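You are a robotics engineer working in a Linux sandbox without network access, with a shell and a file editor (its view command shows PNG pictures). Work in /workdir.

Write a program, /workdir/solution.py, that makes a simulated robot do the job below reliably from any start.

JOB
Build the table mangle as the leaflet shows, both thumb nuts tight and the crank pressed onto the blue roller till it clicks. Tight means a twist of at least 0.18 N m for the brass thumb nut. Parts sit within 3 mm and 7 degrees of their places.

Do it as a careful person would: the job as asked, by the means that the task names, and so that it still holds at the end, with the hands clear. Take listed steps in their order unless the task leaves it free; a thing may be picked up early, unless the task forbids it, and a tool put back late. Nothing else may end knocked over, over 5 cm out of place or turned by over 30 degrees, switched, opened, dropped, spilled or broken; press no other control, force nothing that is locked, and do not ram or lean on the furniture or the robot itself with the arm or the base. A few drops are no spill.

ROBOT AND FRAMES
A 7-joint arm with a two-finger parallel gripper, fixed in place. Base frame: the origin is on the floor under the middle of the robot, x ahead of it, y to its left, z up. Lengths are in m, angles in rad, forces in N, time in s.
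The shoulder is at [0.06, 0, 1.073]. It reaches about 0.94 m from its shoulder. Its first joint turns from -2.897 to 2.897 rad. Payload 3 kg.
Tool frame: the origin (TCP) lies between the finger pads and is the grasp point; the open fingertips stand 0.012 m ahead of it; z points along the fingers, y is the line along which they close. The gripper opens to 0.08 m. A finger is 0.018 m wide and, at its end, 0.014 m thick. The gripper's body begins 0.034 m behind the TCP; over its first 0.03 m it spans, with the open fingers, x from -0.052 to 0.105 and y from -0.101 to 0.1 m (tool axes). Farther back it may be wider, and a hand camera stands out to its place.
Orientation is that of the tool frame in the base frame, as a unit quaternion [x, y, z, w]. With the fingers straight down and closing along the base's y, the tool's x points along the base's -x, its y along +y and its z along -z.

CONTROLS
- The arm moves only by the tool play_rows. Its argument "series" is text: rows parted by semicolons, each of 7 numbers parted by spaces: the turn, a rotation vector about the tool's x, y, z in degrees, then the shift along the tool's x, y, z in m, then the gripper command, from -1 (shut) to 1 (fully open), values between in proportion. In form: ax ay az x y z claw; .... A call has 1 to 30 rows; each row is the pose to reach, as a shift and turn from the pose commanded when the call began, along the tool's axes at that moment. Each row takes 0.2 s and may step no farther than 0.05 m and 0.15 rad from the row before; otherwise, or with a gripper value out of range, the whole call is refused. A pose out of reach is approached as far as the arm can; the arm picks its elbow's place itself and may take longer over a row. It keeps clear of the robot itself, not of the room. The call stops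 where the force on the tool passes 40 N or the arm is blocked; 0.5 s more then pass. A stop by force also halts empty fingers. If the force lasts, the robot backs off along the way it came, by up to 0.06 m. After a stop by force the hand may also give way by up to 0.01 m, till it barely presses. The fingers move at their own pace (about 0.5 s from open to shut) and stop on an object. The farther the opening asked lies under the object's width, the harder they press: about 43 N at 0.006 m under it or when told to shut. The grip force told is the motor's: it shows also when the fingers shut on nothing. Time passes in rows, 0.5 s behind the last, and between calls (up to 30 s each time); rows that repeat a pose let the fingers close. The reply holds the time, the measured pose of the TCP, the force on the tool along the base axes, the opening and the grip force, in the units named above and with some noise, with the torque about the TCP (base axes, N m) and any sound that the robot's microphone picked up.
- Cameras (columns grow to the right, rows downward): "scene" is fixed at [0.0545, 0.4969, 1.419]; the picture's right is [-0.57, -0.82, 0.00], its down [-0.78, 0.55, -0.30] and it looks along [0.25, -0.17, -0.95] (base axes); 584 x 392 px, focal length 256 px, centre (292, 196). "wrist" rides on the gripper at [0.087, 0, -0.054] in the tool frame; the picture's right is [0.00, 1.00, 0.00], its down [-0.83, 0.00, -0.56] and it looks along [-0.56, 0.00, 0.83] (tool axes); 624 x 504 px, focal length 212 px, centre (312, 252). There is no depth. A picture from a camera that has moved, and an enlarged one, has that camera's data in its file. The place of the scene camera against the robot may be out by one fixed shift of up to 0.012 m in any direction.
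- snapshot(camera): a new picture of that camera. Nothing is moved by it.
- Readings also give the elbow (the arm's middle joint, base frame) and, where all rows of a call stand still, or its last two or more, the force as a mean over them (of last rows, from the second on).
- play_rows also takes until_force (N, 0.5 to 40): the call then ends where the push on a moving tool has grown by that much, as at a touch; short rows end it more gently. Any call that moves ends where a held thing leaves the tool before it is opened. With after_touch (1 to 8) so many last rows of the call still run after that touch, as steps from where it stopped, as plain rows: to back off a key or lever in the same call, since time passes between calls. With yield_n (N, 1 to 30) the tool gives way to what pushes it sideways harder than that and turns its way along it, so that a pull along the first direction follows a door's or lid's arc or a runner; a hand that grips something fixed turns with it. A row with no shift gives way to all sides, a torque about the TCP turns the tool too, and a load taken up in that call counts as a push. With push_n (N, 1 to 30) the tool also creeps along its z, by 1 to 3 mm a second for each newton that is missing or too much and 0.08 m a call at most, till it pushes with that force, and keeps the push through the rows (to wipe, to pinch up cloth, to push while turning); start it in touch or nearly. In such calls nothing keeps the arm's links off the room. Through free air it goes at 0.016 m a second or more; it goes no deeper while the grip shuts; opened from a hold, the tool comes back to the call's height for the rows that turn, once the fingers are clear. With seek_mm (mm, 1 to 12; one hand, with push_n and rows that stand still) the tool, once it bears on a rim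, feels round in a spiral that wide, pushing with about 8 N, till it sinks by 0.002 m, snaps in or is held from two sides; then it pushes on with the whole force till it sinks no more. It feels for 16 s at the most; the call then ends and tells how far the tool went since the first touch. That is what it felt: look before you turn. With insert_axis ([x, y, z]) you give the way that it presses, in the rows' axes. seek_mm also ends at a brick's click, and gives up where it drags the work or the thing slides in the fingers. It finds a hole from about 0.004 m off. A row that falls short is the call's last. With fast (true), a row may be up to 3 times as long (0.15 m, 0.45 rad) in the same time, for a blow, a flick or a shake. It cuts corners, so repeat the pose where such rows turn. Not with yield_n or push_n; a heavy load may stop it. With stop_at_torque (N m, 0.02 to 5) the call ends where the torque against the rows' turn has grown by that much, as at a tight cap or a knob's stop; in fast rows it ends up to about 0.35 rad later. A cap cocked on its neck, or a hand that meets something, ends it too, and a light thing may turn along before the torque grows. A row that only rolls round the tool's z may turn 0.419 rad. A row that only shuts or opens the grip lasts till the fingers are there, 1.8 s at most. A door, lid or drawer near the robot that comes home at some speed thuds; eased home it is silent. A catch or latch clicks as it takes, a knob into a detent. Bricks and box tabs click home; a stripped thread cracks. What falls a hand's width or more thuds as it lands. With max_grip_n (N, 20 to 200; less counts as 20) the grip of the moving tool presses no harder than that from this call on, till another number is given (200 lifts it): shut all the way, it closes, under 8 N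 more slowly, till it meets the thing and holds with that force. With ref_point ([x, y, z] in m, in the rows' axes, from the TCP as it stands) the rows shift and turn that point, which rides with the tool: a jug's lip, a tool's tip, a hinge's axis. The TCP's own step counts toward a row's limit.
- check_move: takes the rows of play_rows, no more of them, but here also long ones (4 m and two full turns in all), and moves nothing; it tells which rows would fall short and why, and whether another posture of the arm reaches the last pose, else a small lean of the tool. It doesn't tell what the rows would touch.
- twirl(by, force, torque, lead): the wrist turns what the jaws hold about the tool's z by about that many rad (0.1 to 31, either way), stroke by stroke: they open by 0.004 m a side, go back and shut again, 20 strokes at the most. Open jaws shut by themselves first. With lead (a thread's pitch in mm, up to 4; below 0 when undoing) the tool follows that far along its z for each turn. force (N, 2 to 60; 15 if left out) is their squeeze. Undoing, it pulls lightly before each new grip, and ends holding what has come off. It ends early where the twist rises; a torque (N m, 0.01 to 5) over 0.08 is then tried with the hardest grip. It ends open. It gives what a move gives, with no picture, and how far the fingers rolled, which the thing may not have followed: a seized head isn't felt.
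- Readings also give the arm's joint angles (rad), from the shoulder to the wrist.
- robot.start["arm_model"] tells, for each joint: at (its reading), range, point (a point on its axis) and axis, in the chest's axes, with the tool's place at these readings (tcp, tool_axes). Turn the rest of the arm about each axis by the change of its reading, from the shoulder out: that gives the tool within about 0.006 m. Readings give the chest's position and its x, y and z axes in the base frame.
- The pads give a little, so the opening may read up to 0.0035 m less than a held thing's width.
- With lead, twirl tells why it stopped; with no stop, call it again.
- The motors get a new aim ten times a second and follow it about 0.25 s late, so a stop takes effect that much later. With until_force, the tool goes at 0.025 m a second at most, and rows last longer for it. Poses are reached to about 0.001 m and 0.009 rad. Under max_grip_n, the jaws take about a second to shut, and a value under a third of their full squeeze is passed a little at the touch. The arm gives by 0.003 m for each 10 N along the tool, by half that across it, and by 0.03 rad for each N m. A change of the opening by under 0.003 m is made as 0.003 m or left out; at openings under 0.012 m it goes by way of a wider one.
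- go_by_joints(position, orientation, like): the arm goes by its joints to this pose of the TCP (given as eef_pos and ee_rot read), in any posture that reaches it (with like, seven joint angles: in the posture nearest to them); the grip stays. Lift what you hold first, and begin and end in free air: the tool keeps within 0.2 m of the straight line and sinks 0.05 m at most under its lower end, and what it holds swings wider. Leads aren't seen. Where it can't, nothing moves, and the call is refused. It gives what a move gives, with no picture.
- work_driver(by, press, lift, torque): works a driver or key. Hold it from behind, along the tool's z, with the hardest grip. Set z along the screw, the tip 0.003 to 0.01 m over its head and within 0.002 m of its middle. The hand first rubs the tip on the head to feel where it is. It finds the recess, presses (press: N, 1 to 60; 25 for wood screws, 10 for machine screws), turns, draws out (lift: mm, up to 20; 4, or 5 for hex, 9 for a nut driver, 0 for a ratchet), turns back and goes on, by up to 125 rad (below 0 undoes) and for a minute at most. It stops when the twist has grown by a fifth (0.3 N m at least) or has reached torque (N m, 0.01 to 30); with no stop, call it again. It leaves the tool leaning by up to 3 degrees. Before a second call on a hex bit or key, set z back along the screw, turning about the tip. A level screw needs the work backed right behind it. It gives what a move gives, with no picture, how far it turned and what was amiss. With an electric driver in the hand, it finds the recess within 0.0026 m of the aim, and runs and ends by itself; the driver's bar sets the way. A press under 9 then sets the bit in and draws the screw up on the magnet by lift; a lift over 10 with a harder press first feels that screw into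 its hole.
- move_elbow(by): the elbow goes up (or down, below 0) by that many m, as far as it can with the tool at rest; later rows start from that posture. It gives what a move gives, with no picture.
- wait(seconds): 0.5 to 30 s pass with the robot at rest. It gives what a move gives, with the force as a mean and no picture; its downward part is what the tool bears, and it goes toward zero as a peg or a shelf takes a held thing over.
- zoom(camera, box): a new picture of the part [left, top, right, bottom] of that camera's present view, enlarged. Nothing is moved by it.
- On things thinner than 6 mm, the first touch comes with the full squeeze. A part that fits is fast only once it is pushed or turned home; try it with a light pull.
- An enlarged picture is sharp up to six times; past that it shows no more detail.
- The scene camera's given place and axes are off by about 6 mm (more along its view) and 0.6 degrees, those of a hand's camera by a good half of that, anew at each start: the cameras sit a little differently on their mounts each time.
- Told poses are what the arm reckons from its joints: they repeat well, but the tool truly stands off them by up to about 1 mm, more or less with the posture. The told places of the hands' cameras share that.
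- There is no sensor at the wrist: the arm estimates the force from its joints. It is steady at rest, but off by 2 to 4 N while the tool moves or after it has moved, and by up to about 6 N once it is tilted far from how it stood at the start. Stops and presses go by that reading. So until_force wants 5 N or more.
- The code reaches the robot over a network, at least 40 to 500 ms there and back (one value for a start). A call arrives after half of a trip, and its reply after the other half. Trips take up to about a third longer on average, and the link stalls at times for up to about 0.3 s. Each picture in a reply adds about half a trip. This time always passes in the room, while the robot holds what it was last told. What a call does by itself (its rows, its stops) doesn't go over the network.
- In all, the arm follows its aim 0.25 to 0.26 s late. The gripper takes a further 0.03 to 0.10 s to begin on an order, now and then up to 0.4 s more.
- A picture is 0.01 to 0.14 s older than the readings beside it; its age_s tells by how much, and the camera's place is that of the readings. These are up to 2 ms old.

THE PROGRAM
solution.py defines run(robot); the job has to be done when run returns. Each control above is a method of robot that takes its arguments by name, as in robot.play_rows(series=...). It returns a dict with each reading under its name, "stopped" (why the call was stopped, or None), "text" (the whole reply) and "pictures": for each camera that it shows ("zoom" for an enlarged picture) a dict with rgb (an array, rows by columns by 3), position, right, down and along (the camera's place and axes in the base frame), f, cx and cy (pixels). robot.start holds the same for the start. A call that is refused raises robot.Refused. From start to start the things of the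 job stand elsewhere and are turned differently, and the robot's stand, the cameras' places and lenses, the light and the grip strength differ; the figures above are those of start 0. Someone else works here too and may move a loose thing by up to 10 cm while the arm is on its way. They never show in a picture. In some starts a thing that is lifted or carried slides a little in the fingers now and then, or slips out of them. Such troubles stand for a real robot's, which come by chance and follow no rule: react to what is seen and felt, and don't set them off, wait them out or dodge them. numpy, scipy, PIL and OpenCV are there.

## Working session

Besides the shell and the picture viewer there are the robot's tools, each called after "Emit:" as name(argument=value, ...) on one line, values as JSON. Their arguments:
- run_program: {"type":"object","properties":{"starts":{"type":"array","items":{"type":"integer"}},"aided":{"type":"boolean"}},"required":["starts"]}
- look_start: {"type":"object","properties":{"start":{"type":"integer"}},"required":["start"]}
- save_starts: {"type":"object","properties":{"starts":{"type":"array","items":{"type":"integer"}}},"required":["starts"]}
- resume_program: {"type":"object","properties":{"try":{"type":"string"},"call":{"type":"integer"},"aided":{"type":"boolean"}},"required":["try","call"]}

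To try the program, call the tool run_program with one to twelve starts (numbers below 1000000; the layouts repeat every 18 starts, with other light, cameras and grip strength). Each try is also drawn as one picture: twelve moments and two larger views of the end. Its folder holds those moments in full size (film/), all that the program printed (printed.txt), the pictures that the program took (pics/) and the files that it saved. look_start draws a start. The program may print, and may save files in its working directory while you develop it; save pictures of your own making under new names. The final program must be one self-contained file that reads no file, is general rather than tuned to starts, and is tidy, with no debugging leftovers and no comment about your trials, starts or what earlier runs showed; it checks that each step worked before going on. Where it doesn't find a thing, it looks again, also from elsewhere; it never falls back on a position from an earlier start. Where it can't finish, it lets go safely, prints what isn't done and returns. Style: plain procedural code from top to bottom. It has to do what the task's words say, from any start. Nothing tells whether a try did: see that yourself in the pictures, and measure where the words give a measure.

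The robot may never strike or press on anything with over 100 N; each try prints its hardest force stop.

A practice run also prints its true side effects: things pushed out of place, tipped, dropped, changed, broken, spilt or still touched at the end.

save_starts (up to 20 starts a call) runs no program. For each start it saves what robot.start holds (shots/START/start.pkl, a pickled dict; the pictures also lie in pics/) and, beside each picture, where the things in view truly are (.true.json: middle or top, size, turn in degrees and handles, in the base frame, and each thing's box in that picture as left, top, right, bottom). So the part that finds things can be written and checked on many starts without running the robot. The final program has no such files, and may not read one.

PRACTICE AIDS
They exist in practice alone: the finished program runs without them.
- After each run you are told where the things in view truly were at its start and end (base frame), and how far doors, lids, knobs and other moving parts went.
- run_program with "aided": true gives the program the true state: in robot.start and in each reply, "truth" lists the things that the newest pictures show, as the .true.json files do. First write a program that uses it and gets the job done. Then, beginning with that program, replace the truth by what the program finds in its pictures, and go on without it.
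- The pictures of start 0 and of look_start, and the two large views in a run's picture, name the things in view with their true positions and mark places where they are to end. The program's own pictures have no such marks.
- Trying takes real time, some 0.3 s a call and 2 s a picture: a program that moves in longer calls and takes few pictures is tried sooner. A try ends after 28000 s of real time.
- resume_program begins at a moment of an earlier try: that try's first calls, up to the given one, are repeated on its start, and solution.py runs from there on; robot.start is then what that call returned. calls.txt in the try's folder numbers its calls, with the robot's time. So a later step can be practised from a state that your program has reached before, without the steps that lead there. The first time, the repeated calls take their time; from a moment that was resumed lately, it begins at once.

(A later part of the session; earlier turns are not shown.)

View /workdir/dev/t.png

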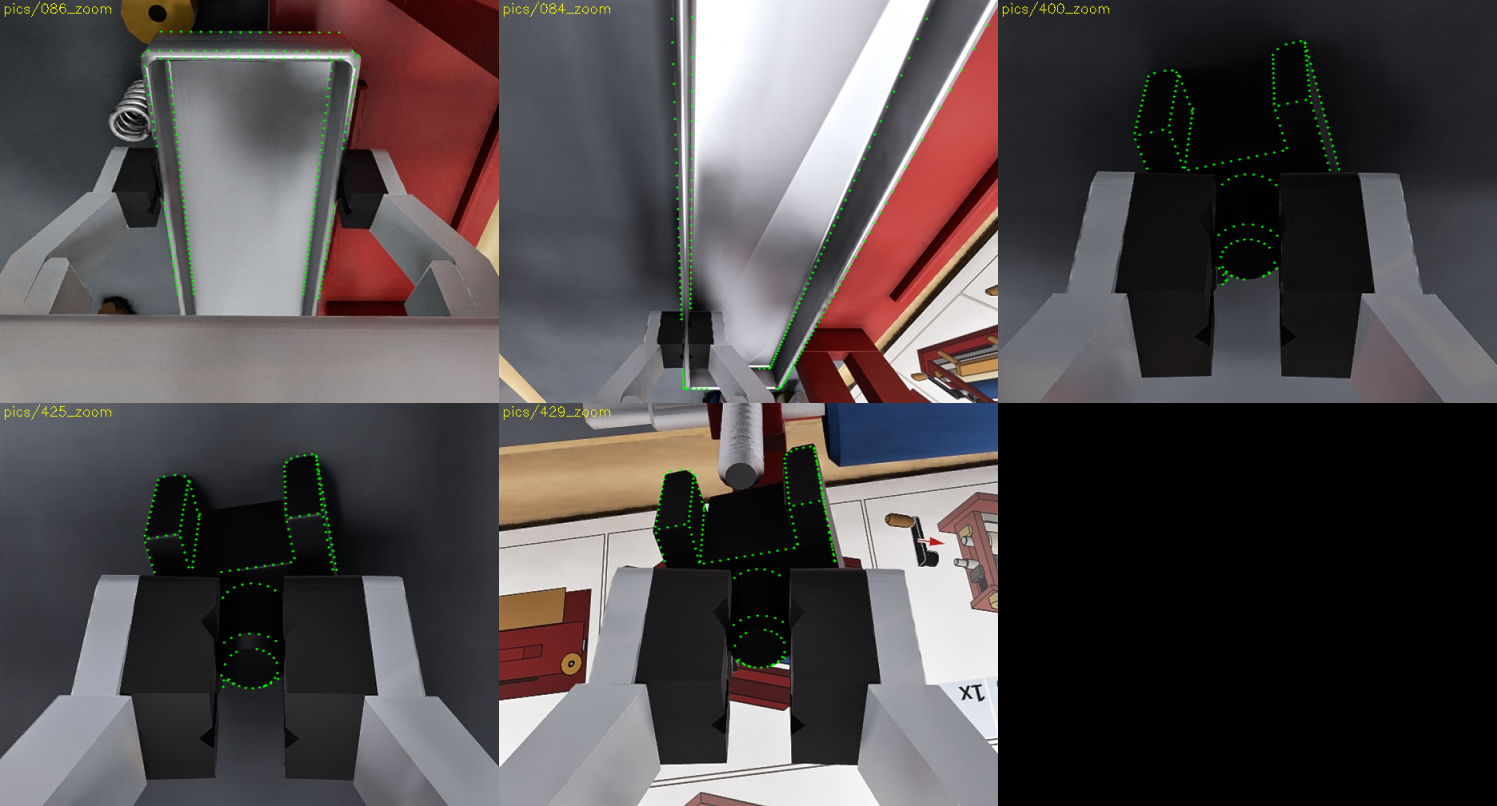

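```bash
cd /workdir; grep -h -E "PEG|CENTRE spring|SITS spring" runs/036_start*/log.txt | cut -c1-150; cat src/15_parts.py
```

```text
[399] PEG 0.92 0.86 [0.21 0.11] bearing [ 0.6 -0.7 -0. ] coil [-99.2  -2.5 130.9]
[403] SITS spring 0.53 [ 0.1 -0.6 -0. ] 0.8 truth [ 0.3 -2.5 -0. ] T175 frame [0.2 0.4 0.5]
[425] PEG 0.90 0.93 [-0.38 -1.1 ] bearing [-0.5 -1.1 -0.1] coil [ 99.1  -4.1 130.8]
[430] SITS spring 0.53 [-0.1 -0.4 -0. ] 1.9 truth [-1.7 -2.7 -1. ] T5 frame [-0.4 -0.1  0.9]
[665] SITS spring 0.53 [ 1.1 -1.7 -0. ] 1.1 truth [ 0.3 -2.5 -0. ] T175 frame [-0.5 -0.1  0.6]
[670] SITS spring 0.50 [-2.1 -1.4 -0. ] 1.2 truth [-1.7 -2.7  0. ] T5 frame [ 0.1 -0.3  0.4]
[482] PEG 0.93 0.80 [-0.98  1.06] bearing [ 0.5  0.2 -0. ] coil [-100.5    1.2  131. ]
[489] CENTRE spring -1.0 [ 0.  -0.1  0.9 -0.1  0.4  0.2]
[493] PEG 0.92 0.94 [0.47 0.74] bearing [ 0.6  1.  -0.1] coil [-98.9   3.5 130.8]
[497] SITS spring 0.62 [-0.1  0.6 -0. ] 1.9 truth [ 1.7  2.5 -1. ] T5 frame [ 0.  -0.1  0.1]
[764] PEG 0.93 0.90 [0.45 0.15] bearing [ 0.2 -0.9 -0.1] coil [100.7  -2.6 130.9]
[769] SITS spring 0.69 [ 0.4 -1.3 -0. ] 4.0 truth [ 1.1 -2.1 -0. ] T178 frame [-0.4  0.1  0.4]
[1007] SITS spring 0.56 [ 1.3 -0.7 -0. ] 3.2 truth [ 0.3 -3.2  0. ] T5 frame [-0.2 -1.6  0.6]
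[1012] SITS spring 0.42 [-1.8 -0.7 -0. ] 1.4 truth [-1.  -1.4 -0. ] T175 frame [-0.1 -0.3 -0. ]
[1016] SITS spring 0.38 [-1.1 -0.6  0. ] 0.2 truth [-1.  -1.4 -0. ] T175 frame [-0.4 -0.6  0.6]
[384] PEG 0.90 0.71 [1.21 0.98] bearing [ 0.4 -0.1 -0. ] coil [-98.4   0.9 131. ]
[392] CENTRE spring 1.2 [-0.1 -0.2  1.1  0.1 -0.1  0. ]
[396] PEG 0.90 0.94 [ 0.31 -0.67] bearing [ 0.6 -1.  -0.1] coil [-99.1  -3.5 130.8]
[400] SITS spring 0.49 [-0.1 -0.5 -0. ] 1.3 truth [ 0.9 -2.4  0. ] T5 frame [0.2 0.3 0.8]
[428] PEG 0.86 0.91 [-1.06  0.96] bearing [-0.5  1.1 -0. ] coil [ 98.5   3.9 130.8]
[437] CENTRE spring -1.1 [-0.1  0.4  1.6 -0.2  0.2  0.2]
[441] PEG 0.92 0.94 [-1.06 -0.64] bearing [-0.4 -1.  -0. ] coil [ 98.6  -3.4 130.8]
[449] CENTRE spring -1.1 [-0.8  0.2  0.9  0.1  0.3 -0. ]
[453] PEG 0.87 0.94 [-0.55 -0.8 ] bearing [-0.6 -0.7 -0.1] coil [ 98.9  -3.4 130.8]
[461] CENTRE spring -0.6 [-1.3  0.2  0.6  0.4  0.6  0.3]
[467] SITS spring 0.52 [-0.3 -0.1 -0. ] 0.2 truth [-0.4 -2.2 -1. ] T5 frame [0.1 0.7 0.5]
[705] SITS spring 0.52 [ 1.  -1.1 -0. ] 2.1 truth [ 0.9 -2.4  0. ] T5 frame [ 0.  -0.3  0.5]
[709] SITS spring 0.58 [ 0.2 -0.9 -0.2] 10.2 truth [-1.1 -2.9 -0. ] T5 frame [-0.  -1.   0.4]
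[491] PEG 0.93 0.94 [0.74 1.04] bearing [ 0.4  1.1 -0. ] coil [-98.9   4.  130.8]
[500] CENTRE spring 0.7 [ 0.7  0.   0.9  0.2 -0.1 -0.4]
[504] PEG 0.90 0.88 [ 0.37 -0.81] bearing [ 0.5 -0.9 -0.1] coil [-99.2  -3.5 130.8]
[508] SITS spring 0.50 [ 0.1 -0.7 -0. ] 2.3 truth [ 1.7 -3.1 -1. ] T5 frame [0.1 0.5 0.1]
[550] PEG 0.93 0.94 [-0.58 -0.91] bearing [-0.5 -0.7 -0.1] coil [ 99.   -3.5 130.8]
[559] CENTRE spring -0.6 [ 0.1 -0.2  0.8 -0.2 -0.4 -0.1]
[563] PEG 0.94 0.72 [-1.01 -0.91] bearing [-0.5 -0.3 -0. ] coil [ 98.5  -1.3 131. ]
[572] CENTRE spring -1.0 [-0.   0.5  1.  -0.2 -0.2  0.2]
[576] PEG 0.91 0.92 [-0.63 -0.81] bearing [-0.5 -0.8 -0.1] coil [ 98.9  -3.4 130.8]
[584] CENTRE spring -0.6 [-0.6  0.   1.1 -0.1  0.1  0.2]
[590] SITS spring 0.55 [-0.  -0.4 -0. ] 0.5 truth [-1.7 -2.2 -1. ] T5 frame [-0.   0.2 -0.1]
[812] SITS spring 0.78 [ 1.2 -1.4 -0. ] 2.2 truth [ 1.7 -1.7 -1. ] T5 frame [-0.2  0.2  0.1]
[816] SITS spring 0.67 [-0.3 -0.8 -0.1] 6.3 truth [-1.  -2.9 -1. ] T5 frame [-0.4 -0.5  0.1]

# ---------------------------------------------------------------- the mangle's parts and the hand, in millimetres
# The frame's x runs along the rollers toward the crank, its y away from the feed shelf, its z up from the work board.

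FLIP_X, FLIP_Y, HALF_TURN = np.array([-1, 1, 1]), np.array([1, -1, 1]), np.array([-1, -1, 1])
ENDS = -1, 1
UPRIGHT_X = 100
STUD_Y = 20
STUD_TOP = 158
POST_TOP = 134
BASE_SPAN = np.array([(-118, 118), (-68, 50)])
BASE_HEIGHT = 12


def frame_solids():
    base = np.vstack([box(*BASE_SPAN, (0, 10.5)), box(*BASE_SPAN + [1.5, -1.5], (BASE_HEIGHT,))])
    post = prism(0, (94.1, 105.9), [(7.45, 30), (27.9, 30), (27.9, 110), (12.1, 110), (7.45, 104.5)])
    half = [box((94.1, 105.9), (-27.9, 27.9), (12, 30)), *both(post, FLIP_Y),
            *both(box((94.1, 105.9), (12.1, 27.9), (110, POST_TOP)), FLIP_Y),
            lathe(2, (UPRIGHT_X, -STUD_Y), [(POST_TOP, 2.95), (STUD_TOP - 1, 2.95), (STUD_TOP, 2)], 20),
            box((-60, 60), (29.3, 33), (12, 16.2))]
    pins = both(lathe(2, (65, -52), [(12, 3.95), (28.5, 3.95), (29.5, 3)], 20), FLIP_X)
    return [base] + half + [s * HALF_TURN for s in half] + pins


def holder_solids():
    """The pegs and chocks on the work board."""
    pegs = [lathe(2, at, [(0, r), (16, r)], 8, np.pi / 8) for *at, r in (
        (-230, -62.5, 4.8), (-170, -62.5, 4.8), (-325, -222.5, 4.3), (-195, -222.5, 4.3), (270, -182.5, 5.4))]
    chocks = [box((x - 2.6, x + 2.6), (-144.5, -120.5), (0, 4)) for x in (-361.3, -338.7, -301.3, -278.7)]
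    cradles = [box((x - 5, x + 5), (y - 22, y + 22), (0, 8)) for x in (255, 375) for y in (-62, 13)]
    return pegs + chocks + cradles + [box((324, 334), (-195, -170), (0, 16))]


def bearing_solids():
    flange = prism(1, (-13.9, 13.9), [(6.9, 14), (11.5, 14), (11.5, 0), (8.3, 0), (6.9, 1.5)])
    return both(flange, FLIP_X) + [box((-6.9, 6.9), (-6.95, 6.95), (0, 14))]


def roller_solids(right_end):
    return [lathe(0, (0, 0), [(-85.4, 17), (-83.4, 19), (83.4, 19), (85.4, 17)]),
            lathe(0, (0, 0), [(-116, 6.2), (-115.3, 6.9), (right_end - 0.7, 6.9), (right_end, 6.2)], 24)]


def gutter_shape():
    """The gutter's long walls mirror the board, so of these only the foot and the outline of the rim count."""
    side = prism(0, (-92, 92), [(24.2, 4.3), (27.9, 4.3), (27.9, 14), (24.8, 14)])
    end = prism(1, (-27.9, 27.9), [(88.3, 4.3), (92, 4.3), (92, 14), (89.9, 14)])
    shape = make_shape([box((-92, 92), (-27.9, 27.9), (0, 4.3)), *both(side, FLIP_Y), *both(end, FLIP_X)], 3)
    shape["sharp"] = (shape["p"][:, 2] < 8 * MM) | (np.abs(shape["p"][:, 0]) > 91.5 * MM)
    return trimmed(shape, lambda x, y, z, axis: (axis == 1) | (axis == 0) & (z > 1))


def hand_solids(opening):
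    y = opening / 2
    tip = [(s * (4.1 + 4.7 * np.cos(a)), 7.3 + 4.7 * np.sin(a)) for s in (1, -1) for a in np.radians(range(0, 91, 18))]
    outline = [(-8.8, -5.7), (8.8, -5.7)] + tip
    knee = prism(0, (-10.5, 10.5), [(y + 8, -5.7), (y + 15, -5.7), (y + 26, -22), (y + 26, -34), (y + 11, -34)])
    pads = both(prism(1, (y, y + 9.4), outline), FLIP_Y)
    return pads, both(prism(1, (y, y + 14.3), outline), FLIP_Y) + both(knee, FLIP_Y)


FRAME = make_shape(frame_solids(), 3)
ROUGH_FRAME = make_shape(frame_solids(), 14)
HOLDERS = make_shape(holder_solids(), 3)
BOARD_SPAN = np.array([(-410, 470), (-282.5, 57.5)])
BOARD_HEIGHT = 9
BOARD = make_shape([box(*BOARD_SPAN, (-BOARD_HEIGHT, 0))], 8)
TABLE = make_shape([box((-900, 900), (-330, 600), (-60, -BOARD_HEIGHT))], 20)
WALLS = [make_shape([box(xs, (-1200, 600), (-60, 900))], 300) for xs in ((-660, -560), (580, 680))]
BASKETS = make_shape([box((350, 620), (125, 400), (-9, 90)), box((-580, -340), (165, 460), (-9, 50))], 20)
LEAFLET = make_shape([prism(0, (-210, 210), [(0, 0), (140, 265), (143, 263), (4, 0)])], 8)
LEAFLET_STAND = make_shape([prism(0, (-214, 214), [(-4, 0), (138, 269), (194, 269), (194, 0)])], 20)
PALM = make_shape([
    np.vstack([box((-19.5, 19.5), (-96, 96), (-34,)), box((-21, 21), (-103, 103), (-42, -110)),
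               box((-32, 32), (-15, 15), (-95, -110))]),
    box((-52, -31), (-17, 17), (-85, -48)),
    prism(1, (-14, 14), [(100, -50), (117, -72), (95, -88), (77, -66)]),
    prism(1, (-5, 5), [(85, -70), (90, -82), (30, -108), (25, -96)]),
    lathe(2, (0, 0), [(-108, 46), (-260, 46)], 10),
    box((-66, 0), (-95, 0), (-145, -110)), box((-10, 10), (40, 110), (-132, -90))], 5)
BODY = make_shape([PALM["solids"][0] / MM], 20)
CAMERA = pose([0.0864, 0, -0.0537], Rotation.from_matrix(
    [[0, -0.8268, -0.5624], [1, 0, 0], [0, -0.5624, 0.8268]]).as_matrix())

SHAPES = {
    "gutter": gutter_shape(),
    "brass bearing": make_shape(bearing_solids() + both(prism(0, (-6.7, 6.7), [(2, 14), (6.9, 14), (6.9, 15.8)]),
                                                        FLIP_Y), 1.2),
    "plain roller": make_shape(roller_solids(116), 2.5),
    "blue roller": make_shape(roller_solids(124.4) + [lathe(0, (0, 0), [(124.4, 5.4), (138.4, 5.4), (139.4, 4.4)], 24)],
                              2.5),
    "black bearing": trimmed(make_shape(bearing_solids() + [lathe(2, (0, 0), [(14, 4.5), (22.8, 4.5), (24, 3.3)], 24)],
                                        1.2), lambda x, y, z, axis: (z > 0.1) | (np.abs(x) > 6.9)),
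    "spring": make_shape([lathe(2, (0, 0), [(0, 7.6), (1.2, 8.5), (22.8, 8.5), (24, 7.6)], 24)], 1.2,
                         [((0, 0, 24), Z, 6.2), ((0, 0, 0), -Z, 6.2)]),
    "top bar": make_shape([box((-112, 112), (-29, 29), (0, 7.8)),
                           prism(1, (-6.7, 6.7), [(-56.8, 7.8), (56.8, 7.8), (40, 25.9), (-40, 25.9)])], 2.5,
                          [((s * UPRIGHT_X, -s * STUD_Y, z), n, 3.7) for s in (1, -1) for z, n in ((7.8, Z), (0, -Z))]),
    "thumb nut": make_shape([lathe(2, (0, 0), [(5, 13), (16, 13)], 12), lathe(2, (0, 0), [(0, 8), (5, 8)], 24)], 1.2,
                            [((0, 0, 16), Z, 3.25), ((0, 0, 0), -Z, 3.25)]),
    "feed shelf": make_shape([box((-84.9, 84.9), (-21.9, 21.9), (49.8, 55.9)),
                              *both(lathe(2, (65, 0), [(0, 8), (49.8, 8)], 24), FLIP_X)], 2.5),
    "crank": make_shape([lathe(0, (0, 0), [(0, 11), (16, 11)], 24),
                         prism(0, (16, 21.8), [(-10.5, -10.6), (-10.5, 10.6), (67, -7.9), (67, 7.9)]),
                         lathe(0, (58, 0), [(21.8, 6), (32, 9.1), (58, 9.5), (64, 6)], 24)], 1.5,
                        [((0, 0, 0), -X, 5.7)]),
}
COIL_OUTLINE = make_shape([lathe(2, (0, 0), [(-0.4, 7), (1.8, 9), (22.2, 9), (24.4, 7)], 24)], 1.2)
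COIL_OUTLINE["sharp"][:] = False
TOP_COIL = make_shape([lathe(2, (0, 0), [(20, 7), (21, 8.5)])], 0.7)
```

```bash
cd /workdir; cat src/65_survey.py src/50_find.py
```

```text
# ---------------------------------------------------------------- keeping track of the loose parts

def radius_of(name):
    return np.linalg.norm(np.diff(SHAPES[name]["span"], axis=0)) / 2 / MM


def centre_of(part):
    return apply(part.T, middle_of(part.name))


def lean_of(name, T):
    """Degrees by which a part leans out of the way that it usually lies."""
    if name.endswith("roller"):
        return abs(tilt_of(T[:3, 0]) - 90)
    lean = tilt_of(T[:3, 2])
    return min(lean, 180 - lean) if name in ("spring", "crank") else lean


def lies_flat(part):
    lean = lean_of(part.name, part.T)
    return lean < 10 or part.name == "spring" and lean > 88


def right_way_up(name, T):
    """A spring is the same from both ends."""
    return T @ shift(z=24) @ turn(X, 180) if name == "spring" and T[2, 2] < 0 else T


def missing():
    """The names of the parts whose whereabouts are not known."""
    names = [step.name for step in STEPS]
    for part in state.built + state.loose + [state.held] * bool(state.held):
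        names.remove(part.name)
    return names


def at_heights(name, T, view, heights):
    """Poses that look alike in a view: the part higher or lower on its line of sight."""
    ray = apply(T, middle_of(name)) - view.camera[:3, 3]
    return [pose(ray / ray[2] * mm * MM) @ T for mm in heights]


def plausible(part, views, but):
    """Whether a part could lie there: mostly in sight, not in another part and not sunk in the ground."""
    return (max(in_sight(some_points(part), view.tool, but) for view in views) > 0.5
            and least_room(SHAPES[part.name], part.T, ground()[:2] + standing(but)[:-1]) > -3.5)


def usual_guesses(name, spot, window, view):
    """Poses of a part that lies as it is wont to; a spring is tried a step lower and higher too."""
    heights = (0, -BOARD_HEIGHT, BOARD_HEIGHT) if name == "spring" else (0,)
    return [T for _, guess in guess_near(name, usual_turns(name), spot, window, view, 4)
            for T in at_heights(name, guess, view, heights)]


def odd_guesses(name, spot, window, views):
    """Poses of a part that has tumbled, or leans on something."""
    lifts = (0, 14) if name in LARGE else (0,)
    return [T for view in views for lift in lifts
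            for _, guess in guess_near(name, all_turns(name), spot, window, view, 5, lift)
            for T in at_heights(name, guess, view, (0, -4, 4, -8, 8))]


def best_match(names, spot, views, but=None):
    """Which of the named parts lies near a spot, and how, with the share of it that the views bear out."""
    best, most = None, 0.5
    for odd, name in product((False, True), names):
        window = 16 if but or name in SMALL else 40
        if not odd:
            guesses = usual_guesses(name, spot, window, views[0])
        elif most < (0.78 if name in SMALL else 0.62) or not lies_flat(best):
            guesses = odd_guesses(name, spot, window, views)
        else:
            continue
        T, edges, colour = refine(name, guesses + ([but.T] if but else []), views, standing(but))
        if T is not None: log('   %s %s e%.2f c%.2f lean %.0f' % (name, odd, edges, colour, lean_of(name, T)), plausible(Part(name, T), views, but))  # dev
        lead = ODD_LEAD * (2 if name == "spring" else 1) if odd and best and lies_flat(best) else 0
        if edges * colour > most + lead and plausible(Part(name, T), views, but):
            best, most = Part(name, right_way_up(name, T)), edges * colour
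    seen_log(best, most, spot, views)  # dev
    return best, most


def locate(part):
    """Measures how a loose part lies, from a second side if need be. Tells whether it is there, or else forgets it."""
    views = [None]
    for _ in range(2):
        views = look_at(centre_of(part), radius_of(part.name) + 10, part, views[0])
        match, score = best_match([part.name], centre_of(part), views, part)
        if score > 0.58:
            part.T = match.T
            return True
    state.loose.remove(part)
    return False


def frame_in(views, reaches, belief=trust((6, 6, 0.7), (0.1, 0.1, 3))):
    """The frame's pose as the views show it, and the share of its edges that they bear out."""
    return fit(FRAME, state.frame, views, belief, reaches, placed(state.built + state.loose))[:2]


def follow_frame():
    """The frame stands loose on the board. Looks at the whole of it; if it has slid, so has all that is in it."""
    tools = [state.frame @ turn(Z, yaw) @ shift(15, 0, 290) @ pointing_down(0) for yaw in (-90, -150, -30, 90)]
    tool = next((tool for tool in tools if in_reach(tool)), tools[0])
    belief, screens = trust((20, 20, 0.5), (0.05, 0.05, 8)), placed(state.built + state.loose)
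    if state.held:
        screens.append((SHAPES[state.held.name], tool @ state.held.T))
        eye = (tool @ CAMERA)[:3, 3]
        if len(seen_edges(FRAME, state.frame, eye, screens[-1:])) < 0.6 * len(seen_edges(FRAME, state.frame, eye)):
            return
    travel(tool)
    for margin in 12, 120:
        view = photo(apply(state.frame, FRAME["corners"]), margin)
        guesses = [state.frame @ turn(Z, yaw) for yaw in range(-margin // 4, margin // 4 + 1, 3)]
        guesses = [state.frame] + [T for _, T in search(ROUGH_FRAME, guesses, view, 2, margin, 3)]
        T, share, _ = best_fit(FRAME, guesses, [view], belief, (6, 4, 3, 2, 1.5, 1), screens)
        log('whole frame %.2f' % share, g6(inv(state.frame) @ T, np.eye(4))); show(view, FRAME, T)  # dev
        if share > 0.5:
            break
    else:
        raise Trouble("the mangle's frame does not show where it stood")
    slid = at_height(pose(T[:3, 3]) @ turn(Z, heading(T[:, 0])), state.frame[2, 3]) @ inv(state.frame)
    ends = apply(state.frame, box((-UPRIGHT_X, UPRIGHT_X), (0,), (0,)) * MM)
    if np.abs(apply(slid, ends) - ends).max() > 1.5 * MM:
        log('FRAME MOVED %.2f' % share, g6(inv(state.board) @ slid @ state.frame, np.eye(4)))  # dev
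        state.frame = slid @ state.frame
        for part in state.built:
            part.T = slid @ part.T


def still_there(part, views):
    views = sorted(views, key=lambda view: np.linalg.norm(project(view, centre_of(part)) - WRIST_SIZE / 2))[:1]
    T, edges, colour = refine(part.name, [part.T], views, standing(part))
    log('   still', part.name, '%.2f %.2f' % (edges, colour), '%.1f' % distance(T, part.T)[0])  # dev
    return edges * min(colour / 0.75, 1) > 0.4 and distance(T, part.T)[0] < 7


def look_into(spot, wanted):
    """Goes close to a spot, to see whether one of the wanted parts lies there."""
    names = [name for name in dict.fromkeys(wanted) if spot.tints[name] > (0.15 if name == "black bearing" else 0.24)]
    large = [name for name in names if name in LARGE and spot.length > 60]
    small = [name for name in names if name not in LARGE]
    log('spot', on_board(spot.place).round(), 'len %.0f area %.0f' % (spot.length, spot.area), large, small)  # dev
    for names, radius in (large, 135), (small, 70 if "crank" in small else 36):
        views = names and look_at(spot.place, radius, needed=False)
        match, score = best_match(names, spot.place, views) if views else (None, 0)
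        if match:
            return match, score
    return None, 0


def look_under(shelf, wanted):
    """Looks in from the side under the feed shelf, which can hide a small part."""
    names = [name for name in dict.fromkeys(wanted) if name in SMALL]
    views = names and look_at(apply(shelf.T, 8 * MM * Z), 55, needed=False)
    places = apply(shelf.T, box((-36, -12, 12, 36), (-12, 12), (8,)) * MM) if views else ()
    return max([(None, 0)] + [best_match(names, place, views) for place in places], key=lambda match: match[1])


def survey():
    """Looks over the whole board for the missing parts, each time from a little elsewhere,
    and goes close to whatever lies there unexplained."""
    state.opening = FULL_OPENING
    views = survey_views((0, -70, 70)[state.surveys % 3])
    state.surveys += 1
    state.grey = np.median([board_colour(view) for view in views], axis=0)
    keep_views(views, 'wide')  # dev
    frame, share = frame_in(views[1:2], (9, 7, 5, 4, 3, 3))
    log('frame in survey %.2f' % share, g6(frame, state.frame))  # dev
    if share < 0.4 or distance(frame, state.frame)[0] > 4:
        follow_frame()
    state.loose = [part for part in state.loose if still_there(part, views)]
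    for part in large_parts(views, [name for name in missing() if name in LARGE], placed(state.built + state.loose)):
        state.loose.append(part)
        if state.surveys > 1:
            locate(part)
    log('survey, large done; missing', missing())  # dev
    tried, doubtful = [], []
    while missing() and len(tried) < 24:
        spot = next((spot for spot in stray_spots(views, placed(state.built + state.loose))
                     if all(np.linalg.norm(spot.place - place) > 10 * MM for place in tried)), None)
        if spot is None:
            break
        tried.append(spot.place)
        match, score = look_into(spot, missing())
        if match:
            (state.loose if score > 0.68 else doubtful).append(match)
    for shelf in [part for part in state.loose if part.name == "feed shelf"]:
        match, score = look_under(shelf, missing())
        if match:
            doubtful.insert(0 if score > 0.68 else len(doubtful), match)
    for match in doubtful:
        if match.name in missing() and least_room(SHAPES[match.name], match.T, placed(state.loose)) > -3:
            state.loose.append(match)
    state.unfound = missing()
    log('survey done; missing', missing())  # dev

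# ---------------------------------------------------------------- finding the loose parts

SMALL = "brass bearing", "black bearing", "thumb nut", "spring"
LARGE = "feed shelf", "gutter", "top bar", "plain roller", "blue roller"
ODD_LEAD = 0.06
YAWS = {"thumb nut": (0, 15), "brass bearing": range(0, 180, 12), "black bearing": range(0, 180, 12),
        "crank": range(0, 360, 8), "blue roller": range(0, 360, 4)}


def on_board(points):
    """Points in millimetres on the work board, counted from where the frame stood at first."""
    return apply(inv(state.board), points) / MM


def middle_of(name):
    return SHAPES[name]["span"].mean(0)


def within(points, T, span):
    flat = apply(inv(T), points)[..., :2] / MM
    return ((flat > span[:, 0]) & (flat < span[:, 1])).all(-1)


def ground_at(points, doubt=0):
    """The height of the table, the board or the frame's base under the points, or within doubt millimetres of them."""
    on_base = within(points, state.frame, BASE_SPAN + [-doubt, doubt])
    on_wood = within(points, state.board, BOARD_SPAN + [-2 * doubt, 2 * doubt])
    return state.board[2, 3] + (BASE_HEIGHT * on_base - BOARD_HEIGHT * ~on_wood) * MM


def resting(name, T, spot):
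    """The part, turned like T, let down with its middle over a spot."""
    T = pose(spot - T[:3, :3] @ middle_of(name), T[:3, :3])
    corners = apply(T, SHAPES[name]["corners"])
    return pose([0, 0, (ground_at(corners) - corners[:, 2]).max()]) @ T


def usual_turns(name):
    if name == "spring":
        return [np.eye(4)] + [turn(Z, yaw) @ turn(Y, 90) for yaw in range(0, 180, 10)]
    sides = (np.eye(4), turn(X, 180)) if name == "crank" else (np.eye(4),)
    return [turn(Z, yaw) @ side for side in sides for yaw in YAWS.get(name, range(0, 180, 4))]


def all_turns(name):
    """Turns that cover every way in which a part can lie; a long one does not stand on end."""
    if name.endswith("roller"):
        return [T @ turn(Y, pitch) for T in usual_turns(name) for pitch in (-16, -8, 0, 8, 16)]
    ups = [turn(Y, np.degrees(np.arccos(1 - 2 * k / 170))) @ turn(Z, 137.508 * k) for k in np.arange(170) + 0.5]
    if name in ("thumb nut", "spring"):
        return [inv(up) for up in ups if name != "spring" or up[2, 2] > -0.1]
    ups = [up for up in ups if (up[2, 1] >= 0 or name == "crank") and (name not in LARGE or abs(up[2, 0]) < 0.5)]
    return [turn(Z, yaw) @ up for up in ups for yaw in range(0, 360, 6 if name in LARGE else 15)]


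def board_colour(view):
    pixels = project(view, apply(state.board, box(range(-390, 460, 15), range(-265, -60, 15), (0,)) * MM))
    return np.median(sample(view.soft, pixels[inside(view, pixels)][None])[0], axis=0)


def tinted(name, pixels):
    """Which pixels have the part's colour, going by the board's grey."""
    r, g, b = np.moveaxis(pixels / state.grey, -1, 0)
    warm, light = (r - b) / (r + b + 0.3), (r + g + b) / 3
    red = (r > 1.5 * g) & (np.abs(g - b) < 0.35 * (r - g))
    grey, yellow = np.abs(warm) < 0.13, ((warm > 0.13) | (warm > 0.03) & (light > 1.6)) & ~red
    black = grey & (light < 0.9)
    return {"gutter": grey, "spring": grey & (light > 0.3), "top bar": red, "blue roller": warm < -0.13, "black bearing": black,
            "crank": yellow | black}.get(name, yellow)


def colour_share(name, view, T):
    """How well the part's outline is filled with its colour."""
    mask = cv2.erode(silhouette(view, SHAPES[name], T), np.ones((3, 3), np.uint8)) > 0
    for screen, place in view.screens:
        mask &= silhouette(view, screen, place) == 0
    share = tinted(name, view.soft[mask]).mean() if mask.any() else 0
    return min(1, share / 0.8)


def widened(mask, pixels):
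    size = 2 * int(round(pixels)) + 1
    return cv2.dilate(mask.astype(np.uint8), cv2.getStructuringElement(cv2.MORPH_ELLIPSE, (size, size))) > 0


def scale_of(view):
    """Pixels for each millimetre on the board."""
    return view.f * MM / (view.camera[2, 3] - state.board[2, 3])


def board_places(view):
    """For each pixel, the x and y at which it shows the board."""
    pixels = np.dstack(np.meshgrid(*map(np.arange, view.rgb.shape[1::-1]))) + 0.5
    return on_board(rays_to_height(view, pixels, state.board[2, 3]))[..., :2]


def standing_out(view):
    """The pixels that are unlike what lies along the board from them, and also unlike what lies across it."""
    corner = np.array([-560, -340, 0])
    grid = corner + 2 * np.dstack(np.meshgrid(np.arange(570), np.arange(250), [0]))
    flat = np.log(sample(view.soft, project(view, apply(state.board, grid * MM))) + 25)
    unlike = [np.linalg.norm(flat - median_filter(flat, size), axis=2) for size in ((1, 61, 1), (61, 1, 1))]
    return sample(np.minimum(*unlike), (board_places(view) - corner[:2]) / 2 + 0.5) > 0.3


def stray_pixels(view, things):
    """The pixels of the work area that stand out or show a sharp edge, and that no known thing accounts for."""
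    x, y = np.moveaxis(board_places(view), -1, 0)
    inward = np.minimum(np.minimum(x - BOARD_SPAN[0, 0], BOARD_SPAN[0, 1] - x),
                        np.minimum(y - BOARD_SPAN[1, 0], BOARD_SPAN[1, 1] - y))
    known = np.zeros(x.shape, bool)
    above_base = {"solids": FRAME["solids"][1:]}
    for shape, T in [(above_base, state.frame), (HOLDERS, state.board), (BASKETS, state.board), *state.leaflet,
                     *view.screens, *things]:
        known |= silhouette(view, shape, T) > 0
    columns, rows = edge_points(FRAME, state.frame, view, ())[1].astype(int).T
    known[rows, columns] = True
    detail = np.linalg.norm(view.soft - cv2.GaussianBlur(view.soft, (0, 0), 1.2), axis=2)
    sharp = (detail > 0.06 * (view.soft.mean(2) + 25)) & (np.abs(inward - 2) > 10) & (y > -300)
    shaded = widened(known | silhouette(view, FRAME, state.frame), 9 * scale_of(view))
    work_area = (np.abs(x - 10) < 550) & (y > -312) & (y < 130)
    return work_area & (sharp & ~widened(known, 3.5 * scale_of(view)) | view.odd & ~shaded)


def over_board(view, mask):
    """The pixels of a mask as points just over the board."""
    return rays_to_height(view, np.argwhere(mask)[:, ::-1] + 0.5, state.board[2, 3] + 8 * MM)


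def coils_in(view):
    """The view with nothing left in it but the patches that are finely striped all over, as a spring is."""
    if "coils" not in vars(view):
        mm = scale_of(view)
        fine = cv2.GaussianBlur(view.rgb.mean(2), (0, 0), max(0.6, 0.25 * mm))
        coarse = cv2.GaussianBlur(fine, (0, 0), max(1.8, 0.75 * mm))
        striped = widened(np.abs(fine - coarse) > 0.045 * (coarse + 25), mm)
        patches = np.float32(widened(~widened(~striped, 5 * mm), 4 * mm)[..., None] * state.grey)
        view.coils = SimpleNamespace(**{**vars(view), "rgb": patches, "soft": cv2.GaussianBlur(patches, (0, 0), 1)})
    return view.coils


def coil_match(T, view, taken):
    """How well a spring's outline and the striped patch round it cover one another, but for the pixels taken."""
    outline = silhouette(view, COIL_OUTLINE, T) > 0
    near = cv2.distanceTransform(np.uint8(~outline), cv2.DIST_L2, 3) < 5 * scale_of(view)
    patch = view.rgb.any(2) & near & (outline | ~taken)
    return (outline & patch).sum() / max(1, (outline | patch).sum())


def refine_spring(guesses, views, screens):
    """A spring's coils offer edges everywhere, so it is fitted to its striped patch."""
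    views = [coils_in(view) for view in views]
    taken = [widened(sum(silhouette(view, *screen) for screen in screens), scale_of(view)) for view in views]
    fits = [fit(COIL_OUTLINE, T, views, trust((6, 6, 0.03), (0.02, 0.02, 8)), (4, 3, 3, 3), screens)[0] for T in guesses]
    shares = [np.mean([coil_match(T, *seen) for seen in zip(views, taken)]) for T in fits]
    return fits[np.argmax(shares)], np.interp(max(shares), (0.35, 0.95), (0, 1)), 1


def refine(name, guesses, views, screens):
    """The best of the guesses, drawn onto the views, with the share of its edges and colour that they bear out."""
    if not guesses:
        return None, 0, 0
    if name == "spring":
        return refine_spring(guesses, views, screens)
    shape, level = SHAPES[name], trust((6, 6, 0.3), (0.1, 0.1, 8))
    reaches = np.array([3, 2.5, 2, 1.5, 1, 0.7]) * (2.2 if name in LARGE else 1.5 if name == "crank" else 1)
    T, share, _ = best_fit(shape, guesses, views, level, reaches, screens)
    if name in LARGE:
        guesses = [T] + [slid for _, slid in search(shape, [T], views[0], 1.5, 45, 1, tinted(name, views[0].soft))]
        T, share, _ = best_fit(shape, guesses, views, level, reaches[2:], screens)
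    leaning = best_fit(shape, [T, *guesses], views, trust((6, 6, 3), 3 if name in LARGE else 8), reaches, screens)
    if leaning[1] > share + ODD_LEAD:
        T, share, _ = leaning
    return T, share, colour_share(name, views[0], T)


def guess_near(name, turns, spot, window, view, keep, lift=0):
    guesses = [raised(resting(name, T, spot), lift) for T in turns]
    shape, view = (COIL_OUTLINE, coils_in(view)) if name == "spring" else (SHAPES[name], view)
    return search(shape, guesses, view, 1 if name in SMALL else 2, window, keep, tinted(name, view.soft))


def large_parts(views, names, things):
    """The best match in the views for each of the named large parts, if it is good enough."""
    hunches = {name: [] for name in names}
    for view in views:
        points = over_board(view, stray_pixels(view, things))
        cells, counts = np.unique(np.round(points[:, :2] / 0.09), axis=0, return_counts=True)
        for x, y in cells[counts > 25 * scale_of(view) ** 2] * 0.09:
            for name in names:
                found = guess_near(name, usual_turns(name), np.array([x, y, state.board[2, 3]]), 50, view, 2)
                hunches[name] += [(score, T, view) for score, T in found]
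    matches = []
    for name in names:
        for _, T, view in sorted(hunches[name], key=lambda hunch: -hunch[0])[:8]:
            spot = apply(T, middle_of(name))
            others = [other for other in views if other is not view and inside(other, project(other, spot), 30)]
            T, edges, colour = refine(name, [T], [view] + others, things)
            shown = max(inside(v, project(v, apply(T, SHAPES[name]["p"]))).mean() for v in views)
            matches.append((edges * colour * shown, name, T))
    found = {}
    for score, name, T in sorted(matches, key=lambda match: -match[0]):
        others = [(FRAME, state.frame), *things, *placed(found.values())]
        if score > 0.4 and name not in found and least_room(SHAPES[name], T, others) > -4:
            log('   large %s %.2f' % (name, score), on_board(apply(T, middle_of(name))).round())  # dev
            found[name] = Part(name, T)
    return list(found.values())


def spot_of(view, mask):
    """Where a patch of pixels lies, its length and how much of it has the colour of each kind of part."""
    (x, y), sides, _ = cv2.minAreaRect(np.float32(over_board(view, mask)[:, :2] / MM))
    place = np.array([x * MM, y * MM, ground_at(np.array([x * MM, y * MM, 0])) + 8 * MM])
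    return SimpleNamespace(place=place, length=max(sides), breadth=min(sides), area=mask.sum() / scale_of(view) ** 2,
                           tints={name: tinted(name, view.soft[mask]).mean() for name in SHAPES})


def pieces_of(view, mask):
    """A patch of pixels, and where it is long enough for several small parts, also its pieces."""
    whole = spot_of(view, mask)
    count = min(4, int(whole.length / 25))
    if count < 2:
        return [whole]
    labels = np.full(mask.shape, -1)
    labels[mask] = kmeans2(over_board(view, mask), count, minit="++", seed=0)[1]
    pieces = [spot_of(view, labels == k) for k in np.unique(labels[mask])]
    for piece in pieces:
        piece.area /= 2
    return [whole] + pieces


def stray_spots(views, things):
    """The spots where something lies that is not among the known things; the plainest and those by the board first."""
    found = []
    for view in views:
        stray = stray_pixels(view, things)
        count, labels = cv2.connectedComponents(widened(stray, 4.5 * scale_of(view)).astype(np.uint8))
        patches = (stray & (labels == k) for k in range(1, count))
        found += [spot for mask in patches if mask.sum() > 20 * scale_of(view) ** 2 for spot in pieces_of(view, mask)]
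    spots = []
    for spot in sorted(found, key=lambda spot: -spot.area):
        if spot.breadth > 7 and all(np.linalg.norm(spot.place - other.place) > 16 * MM for other in spots):
            spots.append(spot)
    return sorted(spots, key=lambda spot: not within(spot.place, state.board, BOARD_SPAN + [[-40, 40], [-40, 10]]))
```

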